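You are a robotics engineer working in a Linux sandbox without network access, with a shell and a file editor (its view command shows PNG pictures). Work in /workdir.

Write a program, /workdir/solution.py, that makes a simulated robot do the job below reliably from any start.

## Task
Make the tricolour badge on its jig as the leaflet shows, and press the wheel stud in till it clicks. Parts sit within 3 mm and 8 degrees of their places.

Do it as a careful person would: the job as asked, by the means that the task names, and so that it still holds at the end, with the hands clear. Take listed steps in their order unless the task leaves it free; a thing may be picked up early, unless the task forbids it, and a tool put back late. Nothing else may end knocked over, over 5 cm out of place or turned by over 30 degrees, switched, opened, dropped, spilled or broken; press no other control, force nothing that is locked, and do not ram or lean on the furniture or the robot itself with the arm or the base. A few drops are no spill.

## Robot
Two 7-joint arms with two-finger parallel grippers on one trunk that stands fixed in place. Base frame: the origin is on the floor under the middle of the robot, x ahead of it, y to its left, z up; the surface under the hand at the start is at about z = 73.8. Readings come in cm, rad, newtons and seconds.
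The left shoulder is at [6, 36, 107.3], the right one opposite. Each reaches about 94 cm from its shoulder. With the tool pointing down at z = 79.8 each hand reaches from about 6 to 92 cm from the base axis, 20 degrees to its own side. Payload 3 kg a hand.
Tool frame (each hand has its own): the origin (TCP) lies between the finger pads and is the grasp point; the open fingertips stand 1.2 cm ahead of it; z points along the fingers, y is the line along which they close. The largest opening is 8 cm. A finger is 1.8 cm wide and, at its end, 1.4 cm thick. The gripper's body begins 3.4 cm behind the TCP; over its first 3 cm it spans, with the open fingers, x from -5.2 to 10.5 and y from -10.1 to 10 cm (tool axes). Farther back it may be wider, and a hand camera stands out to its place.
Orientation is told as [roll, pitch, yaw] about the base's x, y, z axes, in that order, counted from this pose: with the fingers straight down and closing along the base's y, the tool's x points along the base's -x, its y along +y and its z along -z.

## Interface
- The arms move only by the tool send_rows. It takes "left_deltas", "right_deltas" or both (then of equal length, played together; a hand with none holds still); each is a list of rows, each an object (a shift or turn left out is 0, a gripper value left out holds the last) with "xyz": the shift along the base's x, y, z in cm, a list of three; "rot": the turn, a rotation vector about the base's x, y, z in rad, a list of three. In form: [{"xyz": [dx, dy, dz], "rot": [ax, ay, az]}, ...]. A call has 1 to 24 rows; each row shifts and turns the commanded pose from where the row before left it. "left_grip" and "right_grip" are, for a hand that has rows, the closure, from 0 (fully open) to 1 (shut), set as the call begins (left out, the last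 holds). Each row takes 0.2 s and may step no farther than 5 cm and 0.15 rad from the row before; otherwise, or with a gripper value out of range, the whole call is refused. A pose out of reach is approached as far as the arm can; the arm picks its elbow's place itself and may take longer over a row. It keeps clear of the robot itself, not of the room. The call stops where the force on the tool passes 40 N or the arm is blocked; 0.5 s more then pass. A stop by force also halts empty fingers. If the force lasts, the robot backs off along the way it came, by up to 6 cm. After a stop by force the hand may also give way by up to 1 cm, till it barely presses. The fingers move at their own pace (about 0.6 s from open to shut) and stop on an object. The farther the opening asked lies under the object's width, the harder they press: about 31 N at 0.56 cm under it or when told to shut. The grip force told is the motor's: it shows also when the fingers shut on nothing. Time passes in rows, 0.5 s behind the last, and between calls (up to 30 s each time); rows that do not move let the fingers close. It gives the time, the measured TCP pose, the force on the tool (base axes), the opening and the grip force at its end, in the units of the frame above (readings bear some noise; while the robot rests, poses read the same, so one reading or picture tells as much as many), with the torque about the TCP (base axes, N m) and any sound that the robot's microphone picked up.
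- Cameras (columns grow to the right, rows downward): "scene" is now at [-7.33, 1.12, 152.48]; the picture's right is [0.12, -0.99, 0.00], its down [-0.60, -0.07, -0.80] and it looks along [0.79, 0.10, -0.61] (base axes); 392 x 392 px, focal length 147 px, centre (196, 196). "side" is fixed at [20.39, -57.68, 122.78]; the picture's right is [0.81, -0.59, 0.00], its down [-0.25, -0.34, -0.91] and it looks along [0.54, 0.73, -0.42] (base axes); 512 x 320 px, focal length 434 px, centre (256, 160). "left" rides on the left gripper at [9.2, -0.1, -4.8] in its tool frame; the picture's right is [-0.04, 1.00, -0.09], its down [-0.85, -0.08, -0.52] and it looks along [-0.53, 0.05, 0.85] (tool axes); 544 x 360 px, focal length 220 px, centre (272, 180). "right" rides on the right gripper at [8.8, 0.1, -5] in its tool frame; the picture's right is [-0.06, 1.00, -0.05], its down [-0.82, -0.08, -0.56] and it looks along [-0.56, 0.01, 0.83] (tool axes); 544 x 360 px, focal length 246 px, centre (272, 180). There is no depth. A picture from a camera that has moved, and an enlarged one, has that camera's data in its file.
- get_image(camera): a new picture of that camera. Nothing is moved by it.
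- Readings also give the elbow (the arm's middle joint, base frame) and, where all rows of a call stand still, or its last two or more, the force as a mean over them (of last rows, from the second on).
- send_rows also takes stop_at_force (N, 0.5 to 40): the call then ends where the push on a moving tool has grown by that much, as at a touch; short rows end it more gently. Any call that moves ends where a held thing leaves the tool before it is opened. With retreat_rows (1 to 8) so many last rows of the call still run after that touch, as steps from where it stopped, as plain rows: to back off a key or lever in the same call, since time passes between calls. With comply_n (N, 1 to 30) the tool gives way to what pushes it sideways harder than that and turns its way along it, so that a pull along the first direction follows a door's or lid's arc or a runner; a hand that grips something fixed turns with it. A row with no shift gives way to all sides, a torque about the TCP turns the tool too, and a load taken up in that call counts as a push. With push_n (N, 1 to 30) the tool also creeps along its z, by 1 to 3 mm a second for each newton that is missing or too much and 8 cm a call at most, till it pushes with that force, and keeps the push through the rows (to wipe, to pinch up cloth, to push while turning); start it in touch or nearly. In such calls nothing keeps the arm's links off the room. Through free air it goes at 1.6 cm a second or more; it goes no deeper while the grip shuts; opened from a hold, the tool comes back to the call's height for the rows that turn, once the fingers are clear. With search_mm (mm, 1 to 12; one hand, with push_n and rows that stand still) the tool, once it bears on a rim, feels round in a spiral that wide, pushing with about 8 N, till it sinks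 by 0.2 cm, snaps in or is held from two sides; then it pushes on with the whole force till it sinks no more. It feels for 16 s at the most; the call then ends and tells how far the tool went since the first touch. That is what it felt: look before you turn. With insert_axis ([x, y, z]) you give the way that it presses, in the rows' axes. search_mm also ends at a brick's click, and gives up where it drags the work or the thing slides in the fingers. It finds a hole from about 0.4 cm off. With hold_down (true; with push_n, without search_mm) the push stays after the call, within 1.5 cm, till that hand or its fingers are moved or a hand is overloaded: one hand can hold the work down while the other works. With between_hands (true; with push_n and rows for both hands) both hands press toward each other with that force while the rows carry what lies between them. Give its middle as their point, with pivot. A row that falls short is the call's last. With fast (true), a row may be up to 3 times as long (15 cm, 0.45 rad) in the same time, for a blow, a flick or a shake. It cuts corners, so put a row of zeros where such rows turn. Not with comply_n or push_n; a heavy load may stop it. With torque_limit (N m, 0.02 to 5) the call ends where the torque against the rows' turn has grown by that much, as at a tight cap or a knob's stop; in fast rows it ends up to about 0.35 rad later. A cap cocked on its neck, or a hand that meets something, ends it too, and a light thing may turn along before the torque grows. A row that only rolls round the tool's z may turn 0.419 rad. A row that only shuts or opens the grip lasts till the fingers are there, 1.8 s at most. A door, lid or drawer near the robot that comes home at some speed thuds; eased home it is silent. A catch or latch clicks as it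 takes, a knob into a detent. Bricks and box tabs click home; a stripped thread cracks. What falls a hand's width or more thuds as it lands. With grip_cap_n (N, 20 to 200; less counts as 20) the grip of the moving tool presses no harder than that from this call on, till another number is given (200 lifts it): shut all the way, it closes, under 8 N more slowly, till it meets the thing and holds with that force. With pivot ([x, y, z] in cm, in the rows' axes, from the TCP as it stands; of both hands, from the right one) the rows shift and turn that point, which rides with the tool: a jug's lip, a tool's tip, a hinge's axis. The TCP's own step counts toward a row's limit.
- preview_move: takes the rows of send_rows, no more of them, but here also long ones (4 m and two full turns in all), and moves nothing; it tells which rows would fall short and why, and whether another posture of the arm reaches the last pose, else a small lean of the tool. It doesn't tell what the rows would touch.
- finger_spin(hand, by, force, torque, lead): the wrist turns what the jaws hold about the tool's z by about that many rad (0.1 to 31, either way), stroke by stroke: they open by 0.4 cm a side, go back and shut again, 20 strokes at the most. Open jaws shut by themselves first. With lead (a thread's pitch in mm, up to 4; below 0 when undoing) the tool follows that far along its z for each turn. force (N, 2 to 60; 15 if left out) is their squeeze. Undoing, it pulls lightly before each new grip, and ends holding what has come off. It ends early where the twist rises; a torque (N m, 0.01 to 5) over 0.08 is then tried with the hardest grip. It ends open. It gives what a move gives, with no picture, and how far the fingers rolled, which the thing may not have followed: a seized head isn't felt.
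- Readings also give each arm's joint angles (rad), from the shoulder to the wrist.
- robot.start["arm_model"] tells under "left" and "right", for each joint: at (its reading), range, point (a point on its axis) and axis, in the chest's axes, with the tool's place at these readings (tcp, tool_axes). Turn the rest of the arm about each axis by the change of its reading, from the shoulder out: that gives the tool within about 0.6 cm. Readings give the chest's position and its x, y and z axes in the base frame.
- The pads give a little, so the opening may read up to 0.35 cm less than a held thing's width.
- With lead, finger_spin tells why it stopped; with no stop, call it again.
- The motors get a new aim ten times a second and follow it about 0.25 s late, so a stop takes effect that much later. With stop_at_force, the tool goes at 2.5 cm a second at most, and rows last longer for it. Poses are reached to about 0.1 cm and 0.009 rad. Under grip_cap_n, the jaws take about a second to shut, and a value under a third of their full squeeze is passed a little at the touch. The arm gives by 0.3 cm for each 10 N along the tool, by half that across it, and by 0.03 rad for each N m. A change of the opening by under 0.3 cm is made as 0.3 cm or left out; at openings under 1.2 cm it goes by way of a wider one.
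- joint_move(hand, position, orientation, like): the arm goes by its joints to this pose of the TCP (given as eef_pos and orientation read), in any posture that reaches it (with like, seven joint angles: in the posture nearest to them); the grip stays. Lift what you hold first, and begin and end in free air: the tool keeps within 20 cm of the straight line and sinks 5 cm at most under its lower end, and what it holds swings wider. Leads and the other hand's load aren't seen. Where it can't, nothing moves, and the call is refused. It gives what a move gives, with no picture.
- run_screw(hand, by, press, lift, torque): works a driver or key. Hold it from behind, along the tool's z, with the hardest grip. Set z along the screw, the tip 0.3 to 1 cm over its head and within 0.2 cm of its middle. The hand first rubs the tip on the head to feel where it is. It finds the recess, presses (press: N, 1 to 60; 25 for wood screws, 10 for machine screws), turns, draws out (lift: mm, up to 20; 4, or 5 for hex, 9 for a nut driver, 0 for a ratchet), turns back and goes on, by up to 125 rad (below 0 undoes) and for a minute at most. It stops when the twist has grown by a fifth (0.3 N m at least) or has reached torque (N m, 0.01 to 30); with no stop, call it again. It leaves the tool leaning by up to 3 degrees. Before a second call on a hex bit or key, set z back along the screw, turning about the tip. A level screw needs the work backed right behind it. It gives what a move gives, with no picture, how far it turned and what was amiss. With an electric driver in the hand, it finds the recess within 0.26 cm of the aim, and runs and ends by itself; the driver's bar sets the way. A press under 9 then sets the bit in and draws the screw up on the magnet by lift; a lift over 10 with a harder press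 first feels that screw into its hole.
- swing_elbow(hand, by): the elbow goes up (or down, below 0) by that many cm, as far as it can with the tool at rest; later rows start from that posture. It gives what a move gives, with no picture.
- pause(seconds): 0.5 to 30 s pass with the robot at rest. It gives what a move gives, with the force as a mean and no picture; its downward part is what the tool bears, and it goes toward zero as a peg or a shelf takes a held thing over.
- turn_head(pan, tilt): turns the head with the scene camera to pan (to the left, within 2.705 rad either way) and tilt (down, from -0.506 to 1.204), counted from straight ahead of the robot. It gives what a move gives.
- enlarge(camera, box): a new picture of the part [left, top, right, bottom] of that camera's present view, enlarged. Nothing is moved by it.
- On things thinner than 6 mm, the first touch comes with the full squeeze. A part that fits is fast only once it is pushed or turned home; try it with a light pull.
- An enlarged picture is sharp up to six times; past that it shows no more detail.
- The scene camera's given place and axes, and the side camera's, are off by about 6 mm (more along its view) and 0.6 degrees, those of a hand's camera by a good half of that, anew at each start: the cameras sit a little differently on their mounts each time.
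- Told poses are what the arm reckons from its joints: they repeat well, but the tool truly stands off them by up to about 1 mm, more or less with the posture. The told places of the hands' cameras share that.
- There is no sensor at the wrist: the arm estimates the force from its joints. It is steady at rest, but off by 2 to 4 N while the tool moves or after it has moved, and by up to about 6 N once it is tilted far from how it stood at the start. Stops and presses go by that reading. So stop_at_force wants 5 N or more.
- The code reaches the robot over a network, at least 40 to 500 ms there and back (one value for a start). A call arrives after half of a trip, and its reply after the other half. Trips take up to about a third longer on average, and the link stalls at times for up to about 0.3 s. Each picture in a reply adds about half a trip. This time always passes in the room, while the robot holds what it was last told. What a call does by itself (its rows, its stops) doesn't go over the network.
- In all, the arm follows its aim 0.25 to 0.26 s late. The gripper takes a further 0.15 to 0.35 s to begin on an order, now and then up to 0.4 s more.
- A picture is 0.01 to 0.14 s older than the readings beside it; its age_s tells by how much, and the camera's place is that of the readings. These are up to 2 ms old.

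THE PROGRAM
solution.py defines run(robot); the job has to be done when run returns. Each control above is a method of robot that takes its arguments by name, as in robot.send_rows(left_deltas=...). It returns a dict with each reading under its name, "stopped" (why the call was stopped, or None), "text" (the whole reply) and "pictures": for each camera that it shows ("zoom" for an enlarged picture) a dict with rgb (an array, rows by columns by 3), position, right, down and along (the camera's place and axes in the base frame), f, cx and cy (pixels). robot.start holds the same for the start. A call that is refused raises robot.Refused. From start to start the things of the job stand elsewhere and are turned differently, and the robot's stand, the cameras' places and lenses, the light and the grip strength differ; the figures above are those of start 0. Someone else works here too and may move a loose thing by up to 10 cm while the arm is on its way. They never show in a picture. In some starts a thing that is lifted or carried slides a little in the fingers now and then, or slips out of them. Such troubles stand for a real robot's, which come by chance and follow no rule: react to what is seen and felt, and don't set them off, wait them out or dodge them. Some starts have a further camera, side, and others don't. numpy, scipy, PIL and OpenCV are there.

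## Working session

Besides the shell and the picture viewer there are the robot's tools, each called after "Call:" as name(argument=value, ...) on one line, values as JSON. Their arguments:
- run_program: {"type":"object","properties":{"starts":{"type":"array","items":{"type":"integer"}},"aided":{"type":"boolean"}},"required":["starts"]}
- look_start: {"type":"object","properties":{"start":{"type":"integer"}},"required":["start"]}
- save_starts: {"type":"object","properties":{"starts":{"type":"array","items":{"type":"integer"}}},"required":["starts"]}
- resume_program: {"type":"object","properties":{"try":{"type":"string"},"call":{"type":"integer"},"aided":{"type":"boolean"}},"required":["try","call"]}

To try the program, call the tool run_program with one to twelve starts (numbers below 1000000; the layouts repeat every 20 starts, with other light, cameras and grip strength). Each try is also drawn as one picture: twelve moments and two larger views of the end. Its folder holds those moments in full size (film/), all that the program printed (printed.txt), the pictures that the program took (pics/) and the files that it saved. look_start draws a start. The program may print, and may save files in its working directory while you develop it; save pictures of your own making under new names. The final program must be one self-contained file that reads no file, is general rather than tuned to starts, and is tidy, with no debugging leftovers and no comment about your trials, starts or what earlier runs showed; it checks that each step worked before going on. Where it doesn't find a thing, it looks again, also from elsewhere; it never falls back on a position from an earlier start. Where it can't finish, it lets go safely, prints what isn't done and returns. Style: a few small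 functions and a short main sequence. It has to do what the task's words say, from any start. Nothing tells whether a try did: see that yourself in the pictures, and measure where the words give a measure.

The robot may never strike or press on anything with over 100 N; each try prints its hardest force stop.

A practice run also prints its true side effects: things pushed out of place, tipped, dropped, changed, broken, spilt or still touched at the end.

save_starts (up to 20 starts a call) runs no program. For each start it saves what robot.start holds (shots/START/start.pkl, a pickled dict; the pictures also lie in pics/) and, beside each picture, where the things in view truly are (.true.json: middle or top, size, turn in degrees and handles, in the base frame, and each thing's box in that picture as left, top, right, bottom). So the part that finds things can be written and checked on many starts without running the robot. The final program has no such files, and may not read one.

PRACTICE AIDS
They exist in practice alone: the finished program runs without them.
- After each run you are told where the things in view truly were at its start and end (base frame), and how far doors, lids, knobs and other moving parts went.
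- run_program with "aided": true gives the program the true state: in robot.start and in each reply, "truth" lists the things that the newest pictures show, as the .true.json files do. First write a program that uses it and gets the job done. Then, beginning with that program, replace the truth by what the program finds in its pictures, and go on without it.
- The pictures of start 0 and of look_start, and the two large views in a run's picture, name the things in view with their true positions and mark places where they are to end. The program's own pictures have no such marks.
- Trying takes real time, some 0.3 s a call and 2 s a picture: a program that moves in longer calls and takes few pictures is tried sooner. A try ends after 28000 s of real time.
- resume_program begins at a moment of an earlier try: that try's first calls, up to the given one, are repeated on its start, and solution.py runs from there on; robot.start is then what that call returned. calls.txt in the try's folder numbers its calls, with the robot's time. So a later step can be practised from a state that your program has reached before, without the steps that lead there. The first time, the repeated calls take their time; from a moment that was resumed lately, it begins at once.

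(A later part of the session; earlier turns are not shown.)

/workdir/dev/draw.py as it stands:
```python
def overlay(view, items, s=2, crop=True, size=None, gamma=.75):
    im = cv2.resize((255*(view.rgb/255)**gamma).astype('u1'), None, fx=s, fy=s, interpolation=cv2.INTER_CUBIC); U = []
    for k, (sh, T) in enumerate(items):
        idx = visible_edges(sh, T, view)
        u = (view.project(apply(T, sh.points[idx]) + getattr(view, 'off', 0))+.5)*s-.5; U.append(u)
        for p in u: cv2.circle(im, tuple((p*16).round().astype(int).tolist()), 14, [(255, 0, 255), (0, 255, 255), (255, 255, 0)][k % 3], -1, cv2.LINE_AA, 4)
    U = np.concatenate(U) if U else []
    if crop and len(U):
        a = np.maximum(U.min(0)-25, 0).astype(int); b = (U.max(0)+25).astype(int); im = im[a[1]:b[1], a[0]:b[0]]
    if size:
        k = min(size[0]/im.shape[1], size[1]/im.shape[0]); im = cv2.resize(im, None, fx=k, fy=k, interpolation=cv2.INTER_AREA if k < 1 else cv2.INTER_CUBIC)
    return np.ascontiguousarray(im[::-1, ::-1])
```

```bash
cd /workdir && cat build.sh && cat src/a_geometry.py src/b_shapes.py
```

```text
#!/bin/sh
# usage: build.sh [dev]
cd /workdir; cat src/*.py > solution.py
if [ "$1" = dev ]; then (echo; cat dev/draw.py dev/debug.py) >> solution.py; fi
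python -c "import solution"
"""Builds the tricolour badge on its jig: back, tails, fans, rosettes, wheel stud.

Every thing has a mesh, whose pose is fitted to the pictures of the hand cameras: first by its
colour, then by its edges. Lengths are in cm, angles in rad, poses are 4 x 4 matrices.
"""
import itertools
from collections import namedtuple
from functools import lru_cache

import cv2
import numpy as np
from numpy.lib.stride_tricks import sliding_window_view
from scipy.ndimage import gaussian_filter, maximum_filter
from scipy.spatial.transform import Rotation

# ---------------------------------------------------------------- poses

DEG = np.pi / 180
UP = np.array([0.0, 0.0, 1.0])
DOWN = np.diag([-1.0, 1.0, -1.0, 1.0])

# How far a fit may shift a pose along x, y, z and turn it about them.
FREE = (1, 1, 1, 0.3, 0.3, 0.3)
LEVEL = (1, 1, 1, 0.002, 0.002, 0.3)
UNTURNED = (1, 1, 1, 0.003, 0.003, 0.003)


def pose(shift=(0, 0, 0), rotvec=(0, 0, 0)):
    frame = np.eye(4)
    frame[:3, :3] = cv2.Rodrigues(np.array(rotvec, float))[0]
    frame[:3, 3] = shift
    return frame


def shifted(x=0.0, y=0.0, z=0.0):
    return pose((x, y, z))


def turned(x=0.0, y=0.0, z=0.0):
    return pose(rotvec=(x, y, z))


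def raised(frame, height):
    return shifted(z=height) @ frame


def distance(a, b):
    return np.linalg.norm(a[:3, 3] - b[:3, 3])


def inverse(frame):
    return np.linalg.inv(frame)


def apply(frame, points):
    return np.asarray(points) @ frame[:3, :3].T + frame[:3, 3]


def unit(vectors):
    return vectors / (np.linalg.norm(vectors, axis=-1, keepdims=True) + 1e-12)


def wrap(angle):
    return (angle + np.pi) % (2 * np.pi) - np.pi


def nudged(frame, step):
    """The pose shifted by step[:3] and turned about its own origin by step[3:], in base axes."""
    result = pose(rotvec=step[3:]) @ frame
    result[:3, 3] = frame[:3, 3] + step[:3]
    return result


def step_between(start, goal):
    turn = Rotation.from_matrix(goal[:3, :3] @ start[:3, :3].T).as_rotvec()
    return np.r_[goal[:3, 3] - start[:3, 3], turn]


# ---------------------------------------------------------------- meshes
# A solid is an array of closed loops (loop, corner, xyz); neighbouring loops are joined by faces.


def lathe(profile, sides=32):
    """Revolves (radius, height) pairs about z."""
    a = np.arange(sides) * 2 * np.pi / sides
    return np.array([np.c_[r * np.cos(a), r * np.sin(a), np.full(sides, z)] for r, z in profile])


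def capped(*loops):
    loops = np.array(loops, float)
    first, last = (np.broadcast_to(loop.mean(0), loop.shape) for loop in loops[[0, -1]])
    return np.array([first, *loops, last])


def level(outline, z):
    return np.c_[outline, np.full(len(outline), z)]


def prism(outline, bottom, top):
    return capped(level(outline, bottom), level(outline, top))


def mirrored(half):
    return list(half) + [(x, -y) for x, y in half[::-1] if y]


def rectangle(x0, x1, y0, y1):
    return [(x0, y0), (x1, y0), (x1, y1), (x0, y1)]


def box(x0, x1, y0, y1, bottom, top):
    return prism(rectangle(x0, x1, y0, y1), bottom, top)


def arc(radius, angles):
    return np.c_[radius * np.cos(angles), radius * np.sin(angles)]


class Shape:
    """A rigid thing made of (colour, solid) pairs, with points sampled along its edges."""

    def __init__(self, solids, spacing=0.15):
        self.solids = solids
        self.vertices = np.concatenate([solid.reshape(-1, 3) for _, solid in solids])
        quads, edges = self._connect()
        corners = self.vertices[quads]
        normals = np.cross(corners[:, 2] - corners[:, 0], corners[:, 3] - corners[:, 1])
        real = np.linalg.norm(normals, axis=1) > 1e-7
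        self.triangles = np.concatenate([corners[real][:, :3], corners[real][:, [0, 2, 3]]])
        length = np.linalg.norm(self.vertices[edges[:, 1]] - self.vertices[edges[:, 0]], axis=1)
        cosine = unit(normals)[edges[:, 2:]].prod(1).sum(1)
        centres = self.vertices[edges[:, :2]].mean(1).round(4)
        first = np.isin(np.arange(len(edges)), np.unique(centres, axis=0, return_index=True)[1])
        wanted = first & real[edges[:, 2:]].all(1) & (cosine < 0.9995) & (length > 0.03)
        counts = np.ceil(length / spacing).astype(int) * wanted
        self.share = share = np.concatenate([(np.arange(n) + 0.5) / n for n in counts if n])[:, None]
        self.edges = edges = edges.repeat(counts, 0)
        start, end = self.vertices[edges[:, 0]], self.vertices[edges[:, 1]]
        self.points = start + share * (end - start)
        self.tangents = unit(end - start)
        self.normals = unit(normals)[edges[:, 2:]]
        self.sharp = cosine.repeat(counts) < 0.8
        self.middle = (self.vertices.min(0) + self.vertices.max(0)) / 2
        self.radius = np.linalg.norm(self.vertices - self.middle, axis=1).max()

    def _connect(self):
        """Faces as four vertex numbers; edges as two vertex and two face numbers."""
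        quads, edges, vertex_count = np.empty((0, 4), int), [], 0
        for _, solid in self.solids:
            loops, corners = solid.shape[:2]
            v = vertex_count + np.arange(loops * corners).reshape(loops, corners)
            w = np.roll(v, -1, 1)
            f = len(quads) + np.arange((loops - 1) * corners).reshape(-1, corners)
            quads = np.r_[quads, np.dstack([v[:-1], w[:-1], w[1:], v[1:]]).reshape(-1, 4)]
            edges.append(np.dstack([v[1:-1], w[1:-1], f[:-1], f[1:]]).reshape(-1, 4))
            edges.append(np.dstack([v[:-1], v[1:], f, np.roll(f, 1, 1)]).reshape(-1, 4))
            vertex_count += v.size
        return quads, np.concatenate(edges)


# ---------------------------------------------------------------- the things of the job


def pleats(inner, outer, angles):
    heights = np.where(np.arange(len(angles)) % 2, 0.7, 0.1)
    return np.stack([np.c_[arc(radius, angles), heights] for radius in (inner, outer)], 1)


def rosette_shape(colour, count, radius, hub, hole, foot):
    return Shape([
        (colour, pleats(hub, radius + 0.07, np.linspace(0, 2 * np.pi, 2 * count + 1))),
        (colour, lathe([(foot, 0), (radius, 0), (radius, 0.087), (hub, 0.087)], 48)),
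        (colour, lathe([(hub, 0.087), (hub, 0.7), (hole + 0.08, 0.7), (hole, 0.62), (hole, -0.55),
                        (foot - 0.12, -0.55), (foot, -0.43), (foot, 0)], 24))], 0.2)


def fan_shape():
    share = np.linspace(-1, 1, 27)
    inner, outer = arc(1.33, 0.967 * share), arc(3.95, 1.02 * share)
    sheet = np.stack([level(inner, 0), level(outer, 0), level(outer, 0.09), level(inner, 0.09)], 1)
    eyelet = lathe([(0.458, 0.65), (0.458, 0.705), (0.27, 0.705), (0.27, 0)], 20) + [FAN_EYELET, 0, 0]
    return Shape([("orange", pleats(1.34, 3.99, 0.986 * share)), ("orange", capped(*sheet)), ("brass", eyelet)], 0.2)


def tail_shape(colour):
    outline = mirrored([*arc(0.557, np.arange(4) * 30 * DEG), (-0.37, 0.58), (-1.8, 1), (-9.96, 1), (-8.97, 0)])
    eyelet = lathe([(0.27, 0), (0.27, -0.01), (0.54, -0.01), (0.54, 0.31), (0.27, 0.31), (0.27, 0.3)], 20)
    return Shape([(colour, prism(outline, 0, 0.3)), ("brass", eyelet)])


def back_shape():
    def pin(x, y, z, height):
        return "brass", lathe([(0, 0), (0.22, 0), (0.22, height - 0.11), (0.12, height), (0, height)], 12) + [x, y, z]

    bar = rectangle(0.75, 1.45, -1.8, 1.8)
    return Shape([
        ("black", lathe([(0.34, 0), (2.69, 0), (2.69, 0.69), (0.44, 0.69), (0.34, 0.6), (0.34, 0)], 48)),
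        ("black", prism(mirrored([(-1.5, 2.33), (-3.37, 2.58), (-3.97, 0.81)]), 0.003, 0.21)),
        ("steel", capped(level(rectangle(0.87, 1.33, -1.68, 1.68), -0.6), level(bar, -0.48), level(bar, 0))),
        *(pin(x, y, 0.69, 0.56) for x, y in arc(FAN_EYELET, FAN_TURNS)),
        *(pin(*seat[:3, 3], 0.46) for seat in TAIL_SEATS.values()),
        *(("black", apply(turned(z=a + np.pi), box(1.56, 2.62, -0.03, 0.03, 0.69, 1.1))) for a in FAN_TURNS)])


def stud_shape():
    return Shape([("navy", lathe([(0.29, 0), (1.2, 0), (1.2, 0.7), (1.1, 0.8), (0, 0.8)])),
                  ("navy", lathe([(0, -2.6), (0.17, -2.6), (0.29, -2.48), (0.29, 0)], 20)),
                  ("white", lathe([(0.85, 0.8), (0.85, 0.805), (0, 0.805)]))], 0.1)


def slotted_block(origin):
    outer, slot = rectangle(-3.57, 2.29, -2.25, 2.25), rectangle(0.7, 1.48, -1.85, 1.85)
    return np.array([level(slot, -0.85), level(outer, -0.85), level(outer, 0), level(slot, 0), level(slot, -0.85)]) + origin


def jig_shape():
    steps = mirrored([(0.8, 1.5), (0.8, 1.22), (0.68, 1.1), (0.2, 1.1)])
    rest = capped(*[[(-0.39, y, -0.85), (0.39, y, -0.85), (0.39, y, z), (-0.39, y, z)] for z, y in steps])
    return Shape([("walnut", box(-15.15, 4.75, -6.75, 6.75, -JIG_HEIGHT, -0.85)), ("wood", slotted_block(0)),
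                  *((colour, apply(seat @ shifted(-7.55, 0, -0.21), rest)) for colour, seat in TAIL_SEATS.items())], 0.25)


def tail_board_shape():
    risers = [box(x - 0.37, x + 0.37, y - 0.7, y + 0.7, 0.9, 1.8) for x in (-1.4, -8.0) for y in (-4.8, 0, 4.8)]
    solids = [box(-10.75, 10.75, -7.5, 7.5, 0, 0.9), slotted_block([7.2, 0, 1.75]), *risers]
    return Shape([("wood", solid) for solid in solids], 0.3)


def rosette_board_shape():
    def tube(x, y, outer, inner, top):
        return lathe([(inner, 0.9), (outer, 0.9), (outer, top), (inner, top), (inner, 0.9)], 16) + [x, y, 0]

    solids = [box(-10.75, 10.75, -9.5, 9.5, 0, 0.9), tube(-6.2, -4.8, 1.7, 1.33, 1.88), tube(1.4, -4.8, 1.1, 0.73, 1.88),
              tube(7.6, -4.8, 0.8, 0.36, 3.7), *(tube(x, 4.8, 0.8, 0, 1.8) for x in (-7.2, -0.4, 6.4))]
    return Shape([("wood", solid) for solid in solids], 0.3)


def fingers_shape(gap):
    pad = [(-0.9, -0.57), (0.9, -0.57), (0.9, 0.86), (0.66, 1.2), (-0.66, 1.2), (-0.9, 0.86)]
    link = capped(level(rectangle(-0.9, 0.9, 0.78, 1.44), -0.57),
                  *(level(rectangle(-1.05, 1.05, 1.76, 2.55), z) for z in (-2.23, -3.4)))
    finger = [("black", prism(pad, 0, 0.95)[..., [0, 2, 1]]), ("white", prism(pad, 0.95, 1.44)[..., [0, 2, 1]]), ("white", link)]
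    return Shape([(colour, (solid + [0, gap / 2, 0]) * [1, side, 1]) for side in (1, -1) for colour, solid in finger], 0.1)


JIG_HEIGHT = 3.45
FAN_EYELET = 2.145
FAN_TURNS = np.array([0, 120, -120]) * DEG
TAIL_SEATS = {"green": pose((-2.93, -1.89, 0.21), (0, 0, 14 * DEG)),
              "white": pose((-3.42, 0, 0.21)),
              "orange": pose((-2.93, 1.89, 0.21), (0, 0, -14 * DEG))}


# A grip is the tool's pose in the part's frame, the width between the pads, and how little it is liked.
Grip = namedtuple("Grip", "frame width cost")


def pinches(point, heading, width, leans=(0,), cost=0.0, depth=1.2):
    """Grips with the pads, depth cm ahead of the TCP, on a point: from above or leaning, and either way round."""
    return [Grip(pose(point, (0, 0, (heading + half) * DEG)) @ DOWN @ turned(y=lean * DEG) @ shifted(z=-depth),
                 width, cost + (abs(lean) - abs(leans[0])) / 20) for lean in leans for half in (0, 180)]


def headings(step, start=0, end=360):
    return [turned(z=a * DEG) for a in np.arange(start, end, step)]


def tilts(*angles):
    """No tilt, and each of these angles in every direction."""
    rings = [arc(a * DEG, np.arange(0, 360, 60 / k) * DEG) for k, a in enumerate(angles, 1)]
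    return [np.eye(4)] + [turned(x, y) for ring in rings for x, y in ring]


class Thing:
    """Something to be found. It lies with one of its turns and leans, its middle about level cm over the table."""

    def __init__(self, name, shape, look, turns, leans=(np.eye(4),), level=2.0, slack=LEVEL):
        self.name, self.shape, self.look, self.level, self.slack = name, shape, look, level, slack
        self.attitudes = [lean @ turn for lean in leans for turn in turns]
        self.outlines = turns[::1 + (len(turns) - 1) // 24]
        self.pose = None

    def middle(self):
        return apply(self.pose, self.shape.middle)


class Part(Thing):
    """A part of the badge. It belongs on any one of its seats, which are poses in its support's frame.

    It is let go at release, counted from the seat; entry cm above that, it touches nothing yet.
    """

    def __init__(self, *thing, support, seats, grips, anchor=(0, 0, 0), release=shifted(z=0.08), entry=0.85):
        super().__init__(*thing, slack=FREE)
        self.support, self.seats, self.grips = support, seats, grips
        self.anchor, self.release, self.entry = anchor, release, entry

    def apart(self, a, b):
        """How far two poses of the part are from each other, where it is most."""
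        return np.linalg.norm(apply(a - b, self.shape.vertices), axis=1).max()


def back_part(jig):
    rim = [grip for z in (0.05, 0.3) for heading in (0, -12, 12)
           for grip in pinches((0, 0, z), heading, 5.36, (0, -15, 15), 2 * z + abs(heading) / 20)]
    pins = [grip for a in FAN_TURNS for grip in pinches((*arc(-1.07, a)[0], 0.85), a / DEG, 4.0, cost=2.5)]
    return Part("back", back_shape(), "black", headings(10), tilts(11, 22),
                support=jig, seats=[np.eye(4)], grips=rim + pins)


def tail_part(colour, back):
    grips = [grip for x in (-5.7, -4.6) for z in (-0.05, 0.08) for grip in pinches((x, 0, z), 0, 2.0, cost=x + 6 + 4 * z)]
    return Part(colour + " tail", tail_shape(colour), colour, headings(3), support=back, seats=[TAIL_SEATS[colour]],
                grips=grips, release=pose((0, 0, 0.08), (0, 5 * DEG, 0)))


def fan_part(back):
    grips = [grip for z in (0.12, 0.3) for a in (0, -15, 15)
             for grip in pinches((*arc(2.46, a * DEG)[0], z), 90 + a, 2.96, cost=2 * z + abs(a) / 15)]
    return Part("fan", fan_shape(), "orange pleats", headings(3), tilts(14), support=back,
                seats=[pose((0, 0, 0.69), (0, 0, a)) for a in FAN_TURNS], grips=grips, anchor=(FAN_EYELET, 0, 0))


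def rosette_part(name, shape, look, pleat_count, width, support, height):
    grips = [grip for z in (0.15, 0.35) for heading in range(0, 180, 15)
             for grip in pinches((0, 0, z), heading, width, (0, -10, 10, -20, 20), 2 * z)]
    pitch = 360 / pleat_count
    return Part(name, shape, look, headings(pitch / 4, 0, pitch), tilts(8, 16, 24, 32), support=support,
                seats=[shifted(z=height) @ turn for turn in headings(pitch)], grips=grips)


def stud_part(rosette):
    """The stud is round, so its frame is always rolled to have y level; its grips close along y or along the shank."""
    across = [grip for depth in (0.6, 0.95)
              for grip in pinches((0, 0, 0.4), 0, 2.4, (0, -20, -30, -40, -45, -50, -55, -70, -90, -110, 70, 90, 110), depth, depth)]
    lengthwise = [grip._replace(frame=turned(y=-90 * DEG) @ grip.frame)
                  for grip in pinches((-0.9, 0, 0), 90, 3.4, (0, -20, 20), 6.0, 0.6)]
    return Part("wheel stud", stud_shape(), "navy", [turn @ turned(y=a * DEG) for a in (90, 70) for turn in headings(7.5)],
                support=rosette, seats=[shifted(z=0.7) @ turn for turn in headings(10)], grips=across + lengthwise,
                release=shifted(z=1.4), entry=1.6)


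def badge_parts(jig):
    """The parts in the leaflet's order."""
    back = back_part(jig)
    large = rosette_part("large rosette", rosette_shape("white", 28, 2.73, 0.896, 0.694, 1.234), "white pleats",
                         28, 5.5, back, 1.39)
    small = rosette_part("small rosette", rosette_shape("green", 20, 1.835, 0.543, 0.343, 0.645), "green",
                         20, 3.7, large, 0.7)
    return [back, *(tail_part(colour, back) for colour in TAIL_SEATS), *(fan_part(back) for _ in FAN_TURNS),
            large, small, stud_part(small)]
```

```bash
cd /workdir && cat src/c_vision.py src/d_arm.py
```

```text
# ---------------------------------------------------------------- pictures

MAP_CELL = 0.25


class View:
    """A picture, its camera, and the (shape, pose) pairs that may stand in front of things."""

    def __init__(self, picture, correction=np.eye(4), blockers=()):
        self.rgb = np.asarray(picture["rgb"], np.float32)
        self.smooth = cv2.GaussianBlur(self.rgb, (0, 0), 0.8)
        self.camera = camera_pose(picture) @ correction
        self.eye = self.camera[:3, 3]
        self.f = picture["f"]
        self.centre = np.array([picture["cx"], picture["cy"]]) - 0.5
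        self.size = np.array(self.rgb.shape[1::-1])
        self.blockers = list(blockers)

    def project(self, points):
        local = (points - self.eye) @ self.camera[:3, :3]
        return self.centre + self.f * local[..., :2] / np.maximum(local[..., 2:], 0.1)

    def scale(self, point):
        """Pixels per cm at a point."""
        return self.f / max((point - self.eye) @ self.camera[:3, 2], 0.1)

    def contains(self, pixels, margin=3):
        return ((pixels > margin) & (pixels < self.size - 1 - margin)).all(-1)

    def on_level(self, pixels, z):
        """Where the rays through pixels meet the height z."""
        rays = (pixels - self.centre) / self.f @ self.camera[:3, :2].T + self.camera[:3, 2]
        return self.eye + rays * (z - self.eye[2]) / np.minimum(rays[..., 2:], -1e-3)


def camera_pose(picture):
    frame = pose(picture["position"])
    axes = np.array([picture["right"], picture["down"], picture["along"]]).T
    frame[:3, :3] = Rotation.from_matrix(axes).as_matrix()
    return frame


def hidden(points, triangles, eye):
    """Which points lie behind one of the triangles, seen from the eye."""
    corners = triangles - eye
    sides = np.cross(corners, np.roll(corners, 1, 1))
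    volume = (sides[:, 0] * corners[:, 1]).sum(1)
    sides = (sides[abs(volume) > 1e-6] / volume[abs(volume) > 1e-6, None, None]).astype(np.float32)
    rays = (points - eye - 0.03 * unit(points - eye)).astype(np.float32)
    a, b, c = (rays @ sides[:, k].T for k in range(3))
    return ((a >= 0) & (b >= 0) & (c >= 0) & (a + b + c > 1)).any(1)


def visible_edges(shape, frame, view, most=3000):
    """Numbers of the shape's edge points that should show in the view."""
    eye = apply(inverse(frame), view.eye)
    facing = np.einsum("nkj,nj->nk", shape.normals, eye - shape.points) > 0
    world = apply(frame, shape.points)
    chosen = np.flatnonzero((shape.sharp | (facing[:, 0] != facing[:, 1])) & view.contains(view.project(world)))
    chosen = chosen[chosen * 0.618034 % 1 * len(chosen) < most]
    for other, place in view.blockers + [(shape, frame)]:
        chosen = chosen[~hidden(world[chosen], apply(place, other.triangles), view.eye)]
    return chosen


def match_edges(view, points, tangents, reach):
    """Searches across each edge point, up to reach cm, for a step in colour.

    Returns the pixels found, the directions searched, and a weight from 0 to 1 for the contrast.
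    """
    pixels = view.project(points)
    along = unit(view.project(points + 0.01 * tangents) - pixels)
    across = along[:, ::-1] * [1, -1]
    span = max(reach * view.scale(points.mean(0)), 2.0)
    offsets = np.arange(-int(span) - 2, int(span) + 3)
    line = pixels[:, None] + offsets[:, None] * across[:, None]
    profile = sum(cv2.remap(view.smooth, (line + k * along[:, None]).astype(np.float32), None,
                            cv2.INTER_LINEAR, borderMode=cv2.BORDER_REPLICATE) for k in (-1.5, 0, 1.5)) / 3
    slope = np.linalg.norm(profile[:, 2:] - profile[:, :-2], axis=2) / 2
    before, peak, after = slope[:, :-2], slope[:, 1:-1], slope[:, 2:]
    where = offsets[2:-2] + (after - before) / np.maximum(2 * (2 * peak - before - after), 1e-6)
    contrast = np.where((peak >= before) & (peak > after), np.maximum(peak - 1.0, 0), 0)
    best = np.argmax(np.sqrt(contrast) * np.exp(-(offsets[2:-2] / span) ** 2), 1)
    where, contrast = (table[np.arange(len(best)), best] for table in (where, contrast))
    where = np.where(contrast > 0, where, span)
    return pixels + where[:, None] * across, across, contrast / (contrast + 3)


def fit_edges(terms, slack, reaches):
    """Finds the numbers x that best lay shapes on the edges in their views.

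    Each term is (shape, view, place), where place(x) is the shape's pose; slack tells how far each
    number may be off 0. Also returns a score from 0 to 1 for how much of the edges is really there.
    """
    x, stiffness, score = np.zeros(len(slack)), 1 / np.square(slack), 0.0
    for number, reach in enumerate(reaches):
        if number % 3 == 0:
            shown = [visible_edges(shape, place(x), view) for shape, view, place in terms]
        rows = [edge_equations(*term, index, x, reach) for term, index in zip(terms, shown) if len(index) > 10]
        if not rows:
            return x, 0.0
        error, jacobian, weight, pixel = (np.concatenate(column) for column in zip(*rows))
        for _ in range(6):
            trust = weight / (1 + (error / np.maximum(reach / 3, pixel / 2)) ** 2) / 0.1 ** 2
            normal = jacobian.T @ (trust[:, None] * jacobian) + np.diag(stiffness)
            step = -np.linalg.solve(normal, jacobian.T @ (trust * error) + stiffness * x)
            x, error = x + step, error + jacobian @ step
        score = np.mean(weight * np.exp(-(error / np.maximum(0.03, pixel)) ** 2))
    return x, score


def edge_equations(shape, view, place, index, x, reach):
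    """Per edge point: its misfit in cm, how that changes with x, its weight, and a pixel's size."""
    frame, points = place(x), shape.points[index]
    found, across, weight = match_edges(view, apply(frame, points), shape.tangents[index] @ frame[:3, :3].T, reach)
    pixel = np.full(len(points), 1 / view.scale(apply(frame, points.mean(0))))

    def misfit(trial):
        return ((view.project(apply(place(trial), points)) - found) * across).sum(1) * pixel

    error = misfit(x)
    return error, np.stack([misfit(x + step) - error for step in 1e-4 * np.eye(len(x))], 1) / 1e-4, weight, pixel


def fit_pose(shape, frame, view, reaches=(0.2, 0.15, 0.1, 0.06, 0.04, 0.04), slack=FREE):
    x, score = fit_edges([(shape, view, lambda x: nudged(frame, x))], slack, reaches)
    return nudged(frame, x), score


def edge_field(view, shrink):
    """Per pixel of the shrunk picture: its edge's direction as a doubled angle, sized by its clearness."""
    small = cv2.resize(np.sqrt(view.rgb + 8), None, fx=shrink, fy=shrink, interpolation=cv2.INTER_AREA)
    slope = cv2.Sobel(small, -1, 1, 0) + 1j * cv2.Sobel(small, -1, 0, 1)
    field = (slope ** 2).sum(2) / ((abs(slope) ** 2).sum(2) + 12)
    return gaussian_filter(field, 1.0).astype(np.complex64)


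def rank_poses(shape, guesses, view, radius, grain):
    """Slides each guess up to radius cm across the view, in steps of grain, to where its edges agree best."""
    middle = apply(guesses[0], shape.middle)
    shrink, steps = 1 / (grain * view.scale(middle)), int(radius / grain)
    windows = sliding_window_view(np.pad(edge_field(view, shrink), (steps, steps + 1)), (2 * steps + 1,) * 2)
    ranked = []
    for guess in guesses:
        index = visible_edges(shape, guess, view, 400)
        points = apply(guess, shape.points[index])
        pixels = view.project(points)
        along = unit(view.project(points + 0.01 * shape.tangents[index] @ guess[:3, :3].T) - pixels) @ [1, 1j]
        columns, rows = ((pixels + 0.5) * shrink).astype(int).T
        votes = np.tensordot(-np.conj(along ** 2).astype(np.complex64), windows[rows, columns], 1).real / (len(index) + 10)
        down, right = np.unravel_index(votes.argmax(), votes.shape)
        ranked.append((votes.max(), pose(view.camera[:3, :2] @ [right - steps, down - steps] * grain) @ guess))
    return [frame for _, frame in sorted(ranked, key=lambda entry: -entry[0])]


def best_pose(shape, guesses, view, radius, depth, slack=FREE):
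    """The best fit, and its score, from guesses that may be off by radius across and by depth along the view."""
    middle = apply(guesses[0], shape.middle)
    ray, grain = unit(middle - view.eye), min(shape.radius / 45, 3.5 / view.scale(middle))
    fits = []
    for guess in rank_poses(shape, guesses, view, radius, grain)[:24]:
        deeper = [pose(k * ray) @ guess for k in depth * np.array([0, -1, -2 / 3, -1 / 3, 1 / 3, 2 / 3, 1])]
        start = rank_poses(shape, deeper, view, 5 * grain, grain)[0]
        fits.append(fit_pose(shape, start, view, np.geomspace(3 * grain, 0.04, 6), slack))
    return max((fit_pose(shape, frame, view, slack=slack) for frame, _ in sorted(fits, key=score_of)[-3:]), key=score_of)


def follow(shape, guess, attitudes, view, radius, slack=FREE):
    """The shape's pose near the guess, turned like it or like one of the attitudes; None if it isn't there."""
    frame, score = best_pose(shape, [guess], view, radius, radius, slack)
    if score < 0.55:
        guesses = [pose(apply(guess, shape.middle)) @ attitude @ pose(-shape.middle) for attitude in attitudes]
        frame, score = max((frame, score), best_pose(shape, guesses, view, radius, 1.3 * radius, slack), key=score_of)
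    return frame if score > 0.44 else None


def score_of(fit):
    return fit[1]


def likeness(rgb, look):
    """How much each pixel has that look, from 0 to 1; rgb is counted in multiples of the table's colour."""
    def ramp(value, low, high):
        return np.clip((value - low) / (high - low), 0, 1)

    r, g, b = np.moveaxis(rgb + 0.02, 2, 0)
    grey = ramp((rgb.min(2) + 0.02) / (rgb.max(2) + 0.02), 0.66, 0.8)
    ripple = abs(np.log(g) - gaussian_filter(np.log(g), 1.5))
    ripple = ramp(gaussian_filter(np.minimum(ripple, 0.12), 1.5), 0.015, 0.07)
    return {"green": ramp(g / np.maximum(r, b), 1.2, 1.6),
            "navy": ramp(b / np.maximum(r, g), 1.15, 1.55),
            "teal": ramp(b / r, 1.3, 1.8),
            "orange": ramp(r / g, 1.45, 1.75) * ramp(r, 0.8, 1.6),
            "walnut": ramp(r / g, 1.35, 1.55) * ramp(g, 1.2, 0.8),
            "wood": ramp(r / b, 1.2, 1.45) * ramp(r / g, 1.65, 1.45),
            "white": grey * ramp(g, 1.0, 1.7),
            "black": grey * ramp(g, 0.9, 0.4),
            "white pleats": grey * ripple * ramp(g, 0.4, 0.7),
            "orange pleats": ramp(r / g, 1.5, 2.0) * ripple}[look]


def paint(canvas, triangles, values):
    """Fills triangles, given in pixels, so that the highest value stays on top."""
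    for k in np.argsort(values):
        cv2.fillConvexPoly(canvas, np.clip(16 * triangles[k], -1e6, 1e6).astype(np.int32), float(values[k]), shift=4)
    return canvas


def from_above(view, others, z):
    """Lays the view on the height z: the places, their colours against the table's, and which are in sight."""
    places = np.dstack(np.meshgrid(np.arange(25, 105, MAP_CELL), np.arange(-75, 75, MAP_CELL), z))
    pixels = view.project(places).astype(np.float32)
    sight = np.ones(view.rgb.shape[:2], np.float32)
    for shape, frame in view.blockers + others:
        paint(sight, view.project(apply(frame, shape.triangles)), np.zeros(len(shape.triangles)))
    rgb = cv2.remap(view.rgb, pixels, None, cv2.INTER_LINEAR, borderMode=cv2.BORDER_REPLICATE)
    sight = cv2.remap(cv2.erode(sight, np.ones((5, 5))), pixels, None, cv2.INTER_NEAREST)
    bare = (sight > 0) & (rgb.min(2) > 0.66 * rgb.max(2))
    wooden = gaussian_filter((rgb[..., 0] > 1.5 * rgb[..., 2]) * sight, 3 / MAP_CELL) > 0.1
    table = rgb[bare & wooden] if (bare & wooden).sum() > 500 else rgb[sight > 0]
    return places, rgb / (np.percentile(table, 45, axis=0) + 1), sight


def propose(thing, view, others, table, least):
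    """Rough poses, the likeliest first, where a patch has the thing's look and outline."""
    places, rgb, sight = from_above(view, others, table + thing.level)
    like, scores = likeness(rgb, thing.look) * sight, []
    half = int((thing.shape.radius + 1.5) / MAP_CELL)
    outlines = [turn @ pose(-thing.shape.middle) for turn in thing.outlines]
    for outline in outlines:
        corners = apply(outline, thing.shape.triangles)[..., :2] / MAP_CELL + half
        inside = paint(np.zeros((2 * half + 1,) * 2, np.float32), corners, np.ones(len(corners)))
        around = cv2.dilate(inside, np.ones((9, 9))) - inside
        scores.append(cv2.filter2D(like, -1, inside / inside.sum() - around / around.sum(), borderType=cv2.BORDER_CONSTANT))
    best, which = np.max(scores, 0), np.argmax(scores, 0)
    while best.max() > least:
        column, row = cv2.minMaxLoc(best)[3]
        yield pose(places[row, column]) @ outlines[which[row, column]]
        cv2.circle(best, (column, row), half - 3, 0, -1)


# ---------------------------------------------------------------- room to move


class Setback(Exception):
    """A step didn't work; it may be tried again."""


class Relief:
    """The height of the table and of what stands on it, from (shape, pose) pairs."""
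    CORNER, CELL, SIZE = np.array([15.0, -80.0]), 0.1, np.array([1100, 1600])

    def __init__(self, table, standing):
        triangles = np.concatenate([apply(frame, shape.triangles) for shape, frame in standing])
        self.heights = paint(np.full(self.SIZE[::-1], table, np.float32),
                             (triangles[..., :2] - self.CORNER) / self.CELL, triangles[..., 2].max(1))

    def clearance(self, frame, points):
        """How far the points, given in that frame, stay above it."""
        points = apply(frame, points)
        columns, rows = np.clip(np.rint((points[:, :2] - self.CORNER) / self.CELL).astype(int), 0, self.SIZE - 1).T
        return (points[:, 2] - self.heights[rows, columns]).min()


def lattice(step, *spans):
    """Points on the faces of a box."""
    points = np.stack(np.meshgrid(*(np.linspace(a, b, 2 + int((b - a) / step)) for a, b in spans)), -1).reshape(-1, 3)
    return points[(points[:, :, None] == np.array(spans)).any((1, 2))]


HAND_BODY = np.concatenate([lattice(0.9, *spans) for spans in (
    ((-1.8, 1.8), (-10.3, 10.3), (-5, -3.2)), ((-2.6, 2.6), (-10.5, 10.5), (-7, -5)),
    ((-3.4, 3.4), (-10.5, 10.5), (-10, -7)), ((-5.4, -2.5), (-2.3, 2.3), (-9, -3.6)),
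    ((3.4, 8), (-0.8, 0.8), (-9, -6)), ((8, 10.9), (-2.2, 2.2), (-7, -4.1)),
    ((8, 12.8), (-2.2, 2.2), (-9, -6)), ((-5.5, 5.5), (-5.5, 5.5), (-26, -10.5)))])


@lru_cache(None)
def hand_points(gap, margin=0.0):
    """Points on the hand in the tool frame, with a margin round the fingers."""
    finger = np.concatenate([lattice(0.25, (-x - margin, x + margin), (y0, y1 + margin), z) for x, y0, y1, z in (
        (0.66, 0, 1.44, (1.1, 1.2)), (0.9, 0, 1.44, (-0.6, 0.9)), (1.0, 0.8, 1.9, (-1.6, -1.0)), (1.05, 1.3, 2.55, (-3, -1.9)))])
    finger[:, 1] += gap / 2
    return np.concatenate([finger, finger * [1, -1, 1], HAND_BODY])


# ---------------------------------------------------------------- arms


class Arm:
    """One arm with its gripper and its camera."""

    def __init__(self, robot, name):
        self.robot, self.name, self.reading = robot, name, robot.start
        model = robot.start["arm_model"][name]
        self.shoulder = np.add(robot.start["chest position"], model["point"][0])
        self.mid_roll = np.mean(model["range"][6])
        self.home = pose((44, 1.1 * self.shoulder[1], self.shoulder[2])) @ DOWN
        self.lens = robot.start["pictures"][name]
        self.mount = inverse(self.tool) @ camera_pose(self.lens)
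        self.correction = np.eye(4)

    @property
    def tool(self):
        turn = Rotation.from_euler("xyz", self.reading[self.name + "_orientation"])
        return pose(self.reading[self.name + "_eef_pos"], turn.as_rotvec()) @ DOWN

    @property
    def gap(self):
        return self.reading[self.name + "_finger_gap"]

    def easy_yaw(self, frame):
        return np.arctan2(*(frame[:2, 3] - self.shoulder[:2])[::-1]) - self.mid_roll

    def coordinates(self, frame):
        """A tool pose as position, lean and yaw, the yaw counted within the wrist's range."""
        x, y, z = frame[:3, 2]
        lean = unit(np.array([y, -x, 0])) * np.arctan2(np.hypot(x, y), -z)
        upright = turned(*-lean) @ frame @ DOWN
        yaw = self.easy_yaw(frame) + wrap(np.arctan2(upright[1, 0], upright[0, 0]) - self.easy_yaw(frame))
        return np.r_[frame[:3, 3], lean[:2], yaw]

    def strain(self, frame):
        """How awkward a tool pose is; infinite where it is out of reach."""
        to_wrist = frame[:3, 3] - 20.7 * frame[:3, 2] - self.shoulder
        along = to_wrist @ frame[:3, 2]
        stretch = np.hypot(along, np.sqrt(to_wrist @ to_wrist - along ** 2) - 8.8)
        roll = abs(self.coordinates(frame)[5] - self.easy_yaw(frame))
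        return max(stretch - 67, 0) / 4 + (roll / 2.7) ** 4 if stretch < 71.3 and roll < 2.8 else np.inf

    def path(self, start, goal, shift, turn):
        """Poses from start to goal, at most shift cm and turn rad apart."""
        a, b = self.coordinates(start), self.coordinates(goal)
        count = 1 + int(max(np.linalg.norm((b - a)[:3]) / shift, (np.linalg.norm((b - a)[3:5]) + abs(b - a)[5]) / turn))
        return [pose(c[:3], (*c[3:5], 0)) @ turned(z=c[5]) @ DOWN for c in np.linspace(a, b, count + 1)]

    def rows(self, goals, shift, turn):
        """Rows through the goals, with a row at rest at each corner."""
        poses = [p for start, goal in zip([self.tool, *goals], goals) for p in self.path(start, goal, shift, turn)]
        steps = [step_between(a, b) for a, b in zip(poses, poses[1:])]
        return [{"xyz": step[:3].tolist(), "rot": step[3:].tolist()} for step in steps]

    def reaches(self, *goals):
        try:
            reply = self.robot.preview_move(**{self.name + "_deltas": self.rows(goals, 60, 1.4)})
        except self.robot.Refused:
            return False
        return "fall short" not in reply["text"]

    def send(self, rows, **options):
        self.reading = self.robot.send_rows(**{self.name + "_deltas": rows}, **options)
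        return self.reading["stopped"]

    def move(self, *goals, shift=3.0):
        rows = self.rows(goals, shift, 0.14)
        for first in range(0, len(rows), 24):
            if self.send(rows[first:first + 24]):
                raise Setback(self.reading["stopped"])

    def feel(self, goal, shift, force=8):
        """Moves slowly to the goal, or till the tool meets that force; tells whether it got there."""
        return not self.send(self.rows([goal], shift, 0.14)[:24], stop_at_force=force)

    def set_gap(self, gap):
        self.send([{}], grip_cap_n=20, **{self.name + "_grip": float(np.clip(1 - gap / 8, 0, 1))})

    def look(self, points, margin, blockers=()):
        """A view enlarged to the points and margin cm round them."""
        whole = View(self.lens, inverse(camera_pose(self.lens)) @ self.tool @ self.mount @ self.correction)
        pixels = np.clip(whole.project(points), 0, whole.size)
        share = (np.ptp(pixels, axis=0) + 2 * margin * whole.scale(points.mean(0))) / whole.size
        size = whole.size * np.clip(share.max(), 1 / 6, 1)
        corner = np.clip((pixels.min(0) + pixels.max(0) - size) / 2, 0, whole.size - size)
        reply = self.robot.enlarge(camera=self.name, box=[int(round(v)) for v in (*corner, *(corner + size))])
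        return View(reply["pictures"]["zoom"], self.correction, [(fingers_shape(self.gap), self.tool), *blockers])

    def calibrate(self):
        """Finds where the camera really sits, from how it sees the open fingers."""
        self.set_gap(8)
        fingers = fingers_shape(self.gap)
        for yaw in (0, 0.5, -0.5):
            self.move(self.home @ turned(z=yaw), shift=4.5)
            view = self.look(apply(self.tool, fingers.vertices[fingers.vertices[:, 2] > -1]), 1.5)
            view.blockers = []
            seen, score = best_pose(fingers, [self.tool @ shifted(0.5 * k, 0, -0.3 * k) for k in range(-4, 5)], view, 1.5, 0.3, UNTURNED)
            if score > 0.38:
                self.correction = inverse(view.camera) @ self.tool @ inverse(seen) @ view.camera
                return
        raise Setback(f"the {self.name} camera doesn't show its fingers")
```

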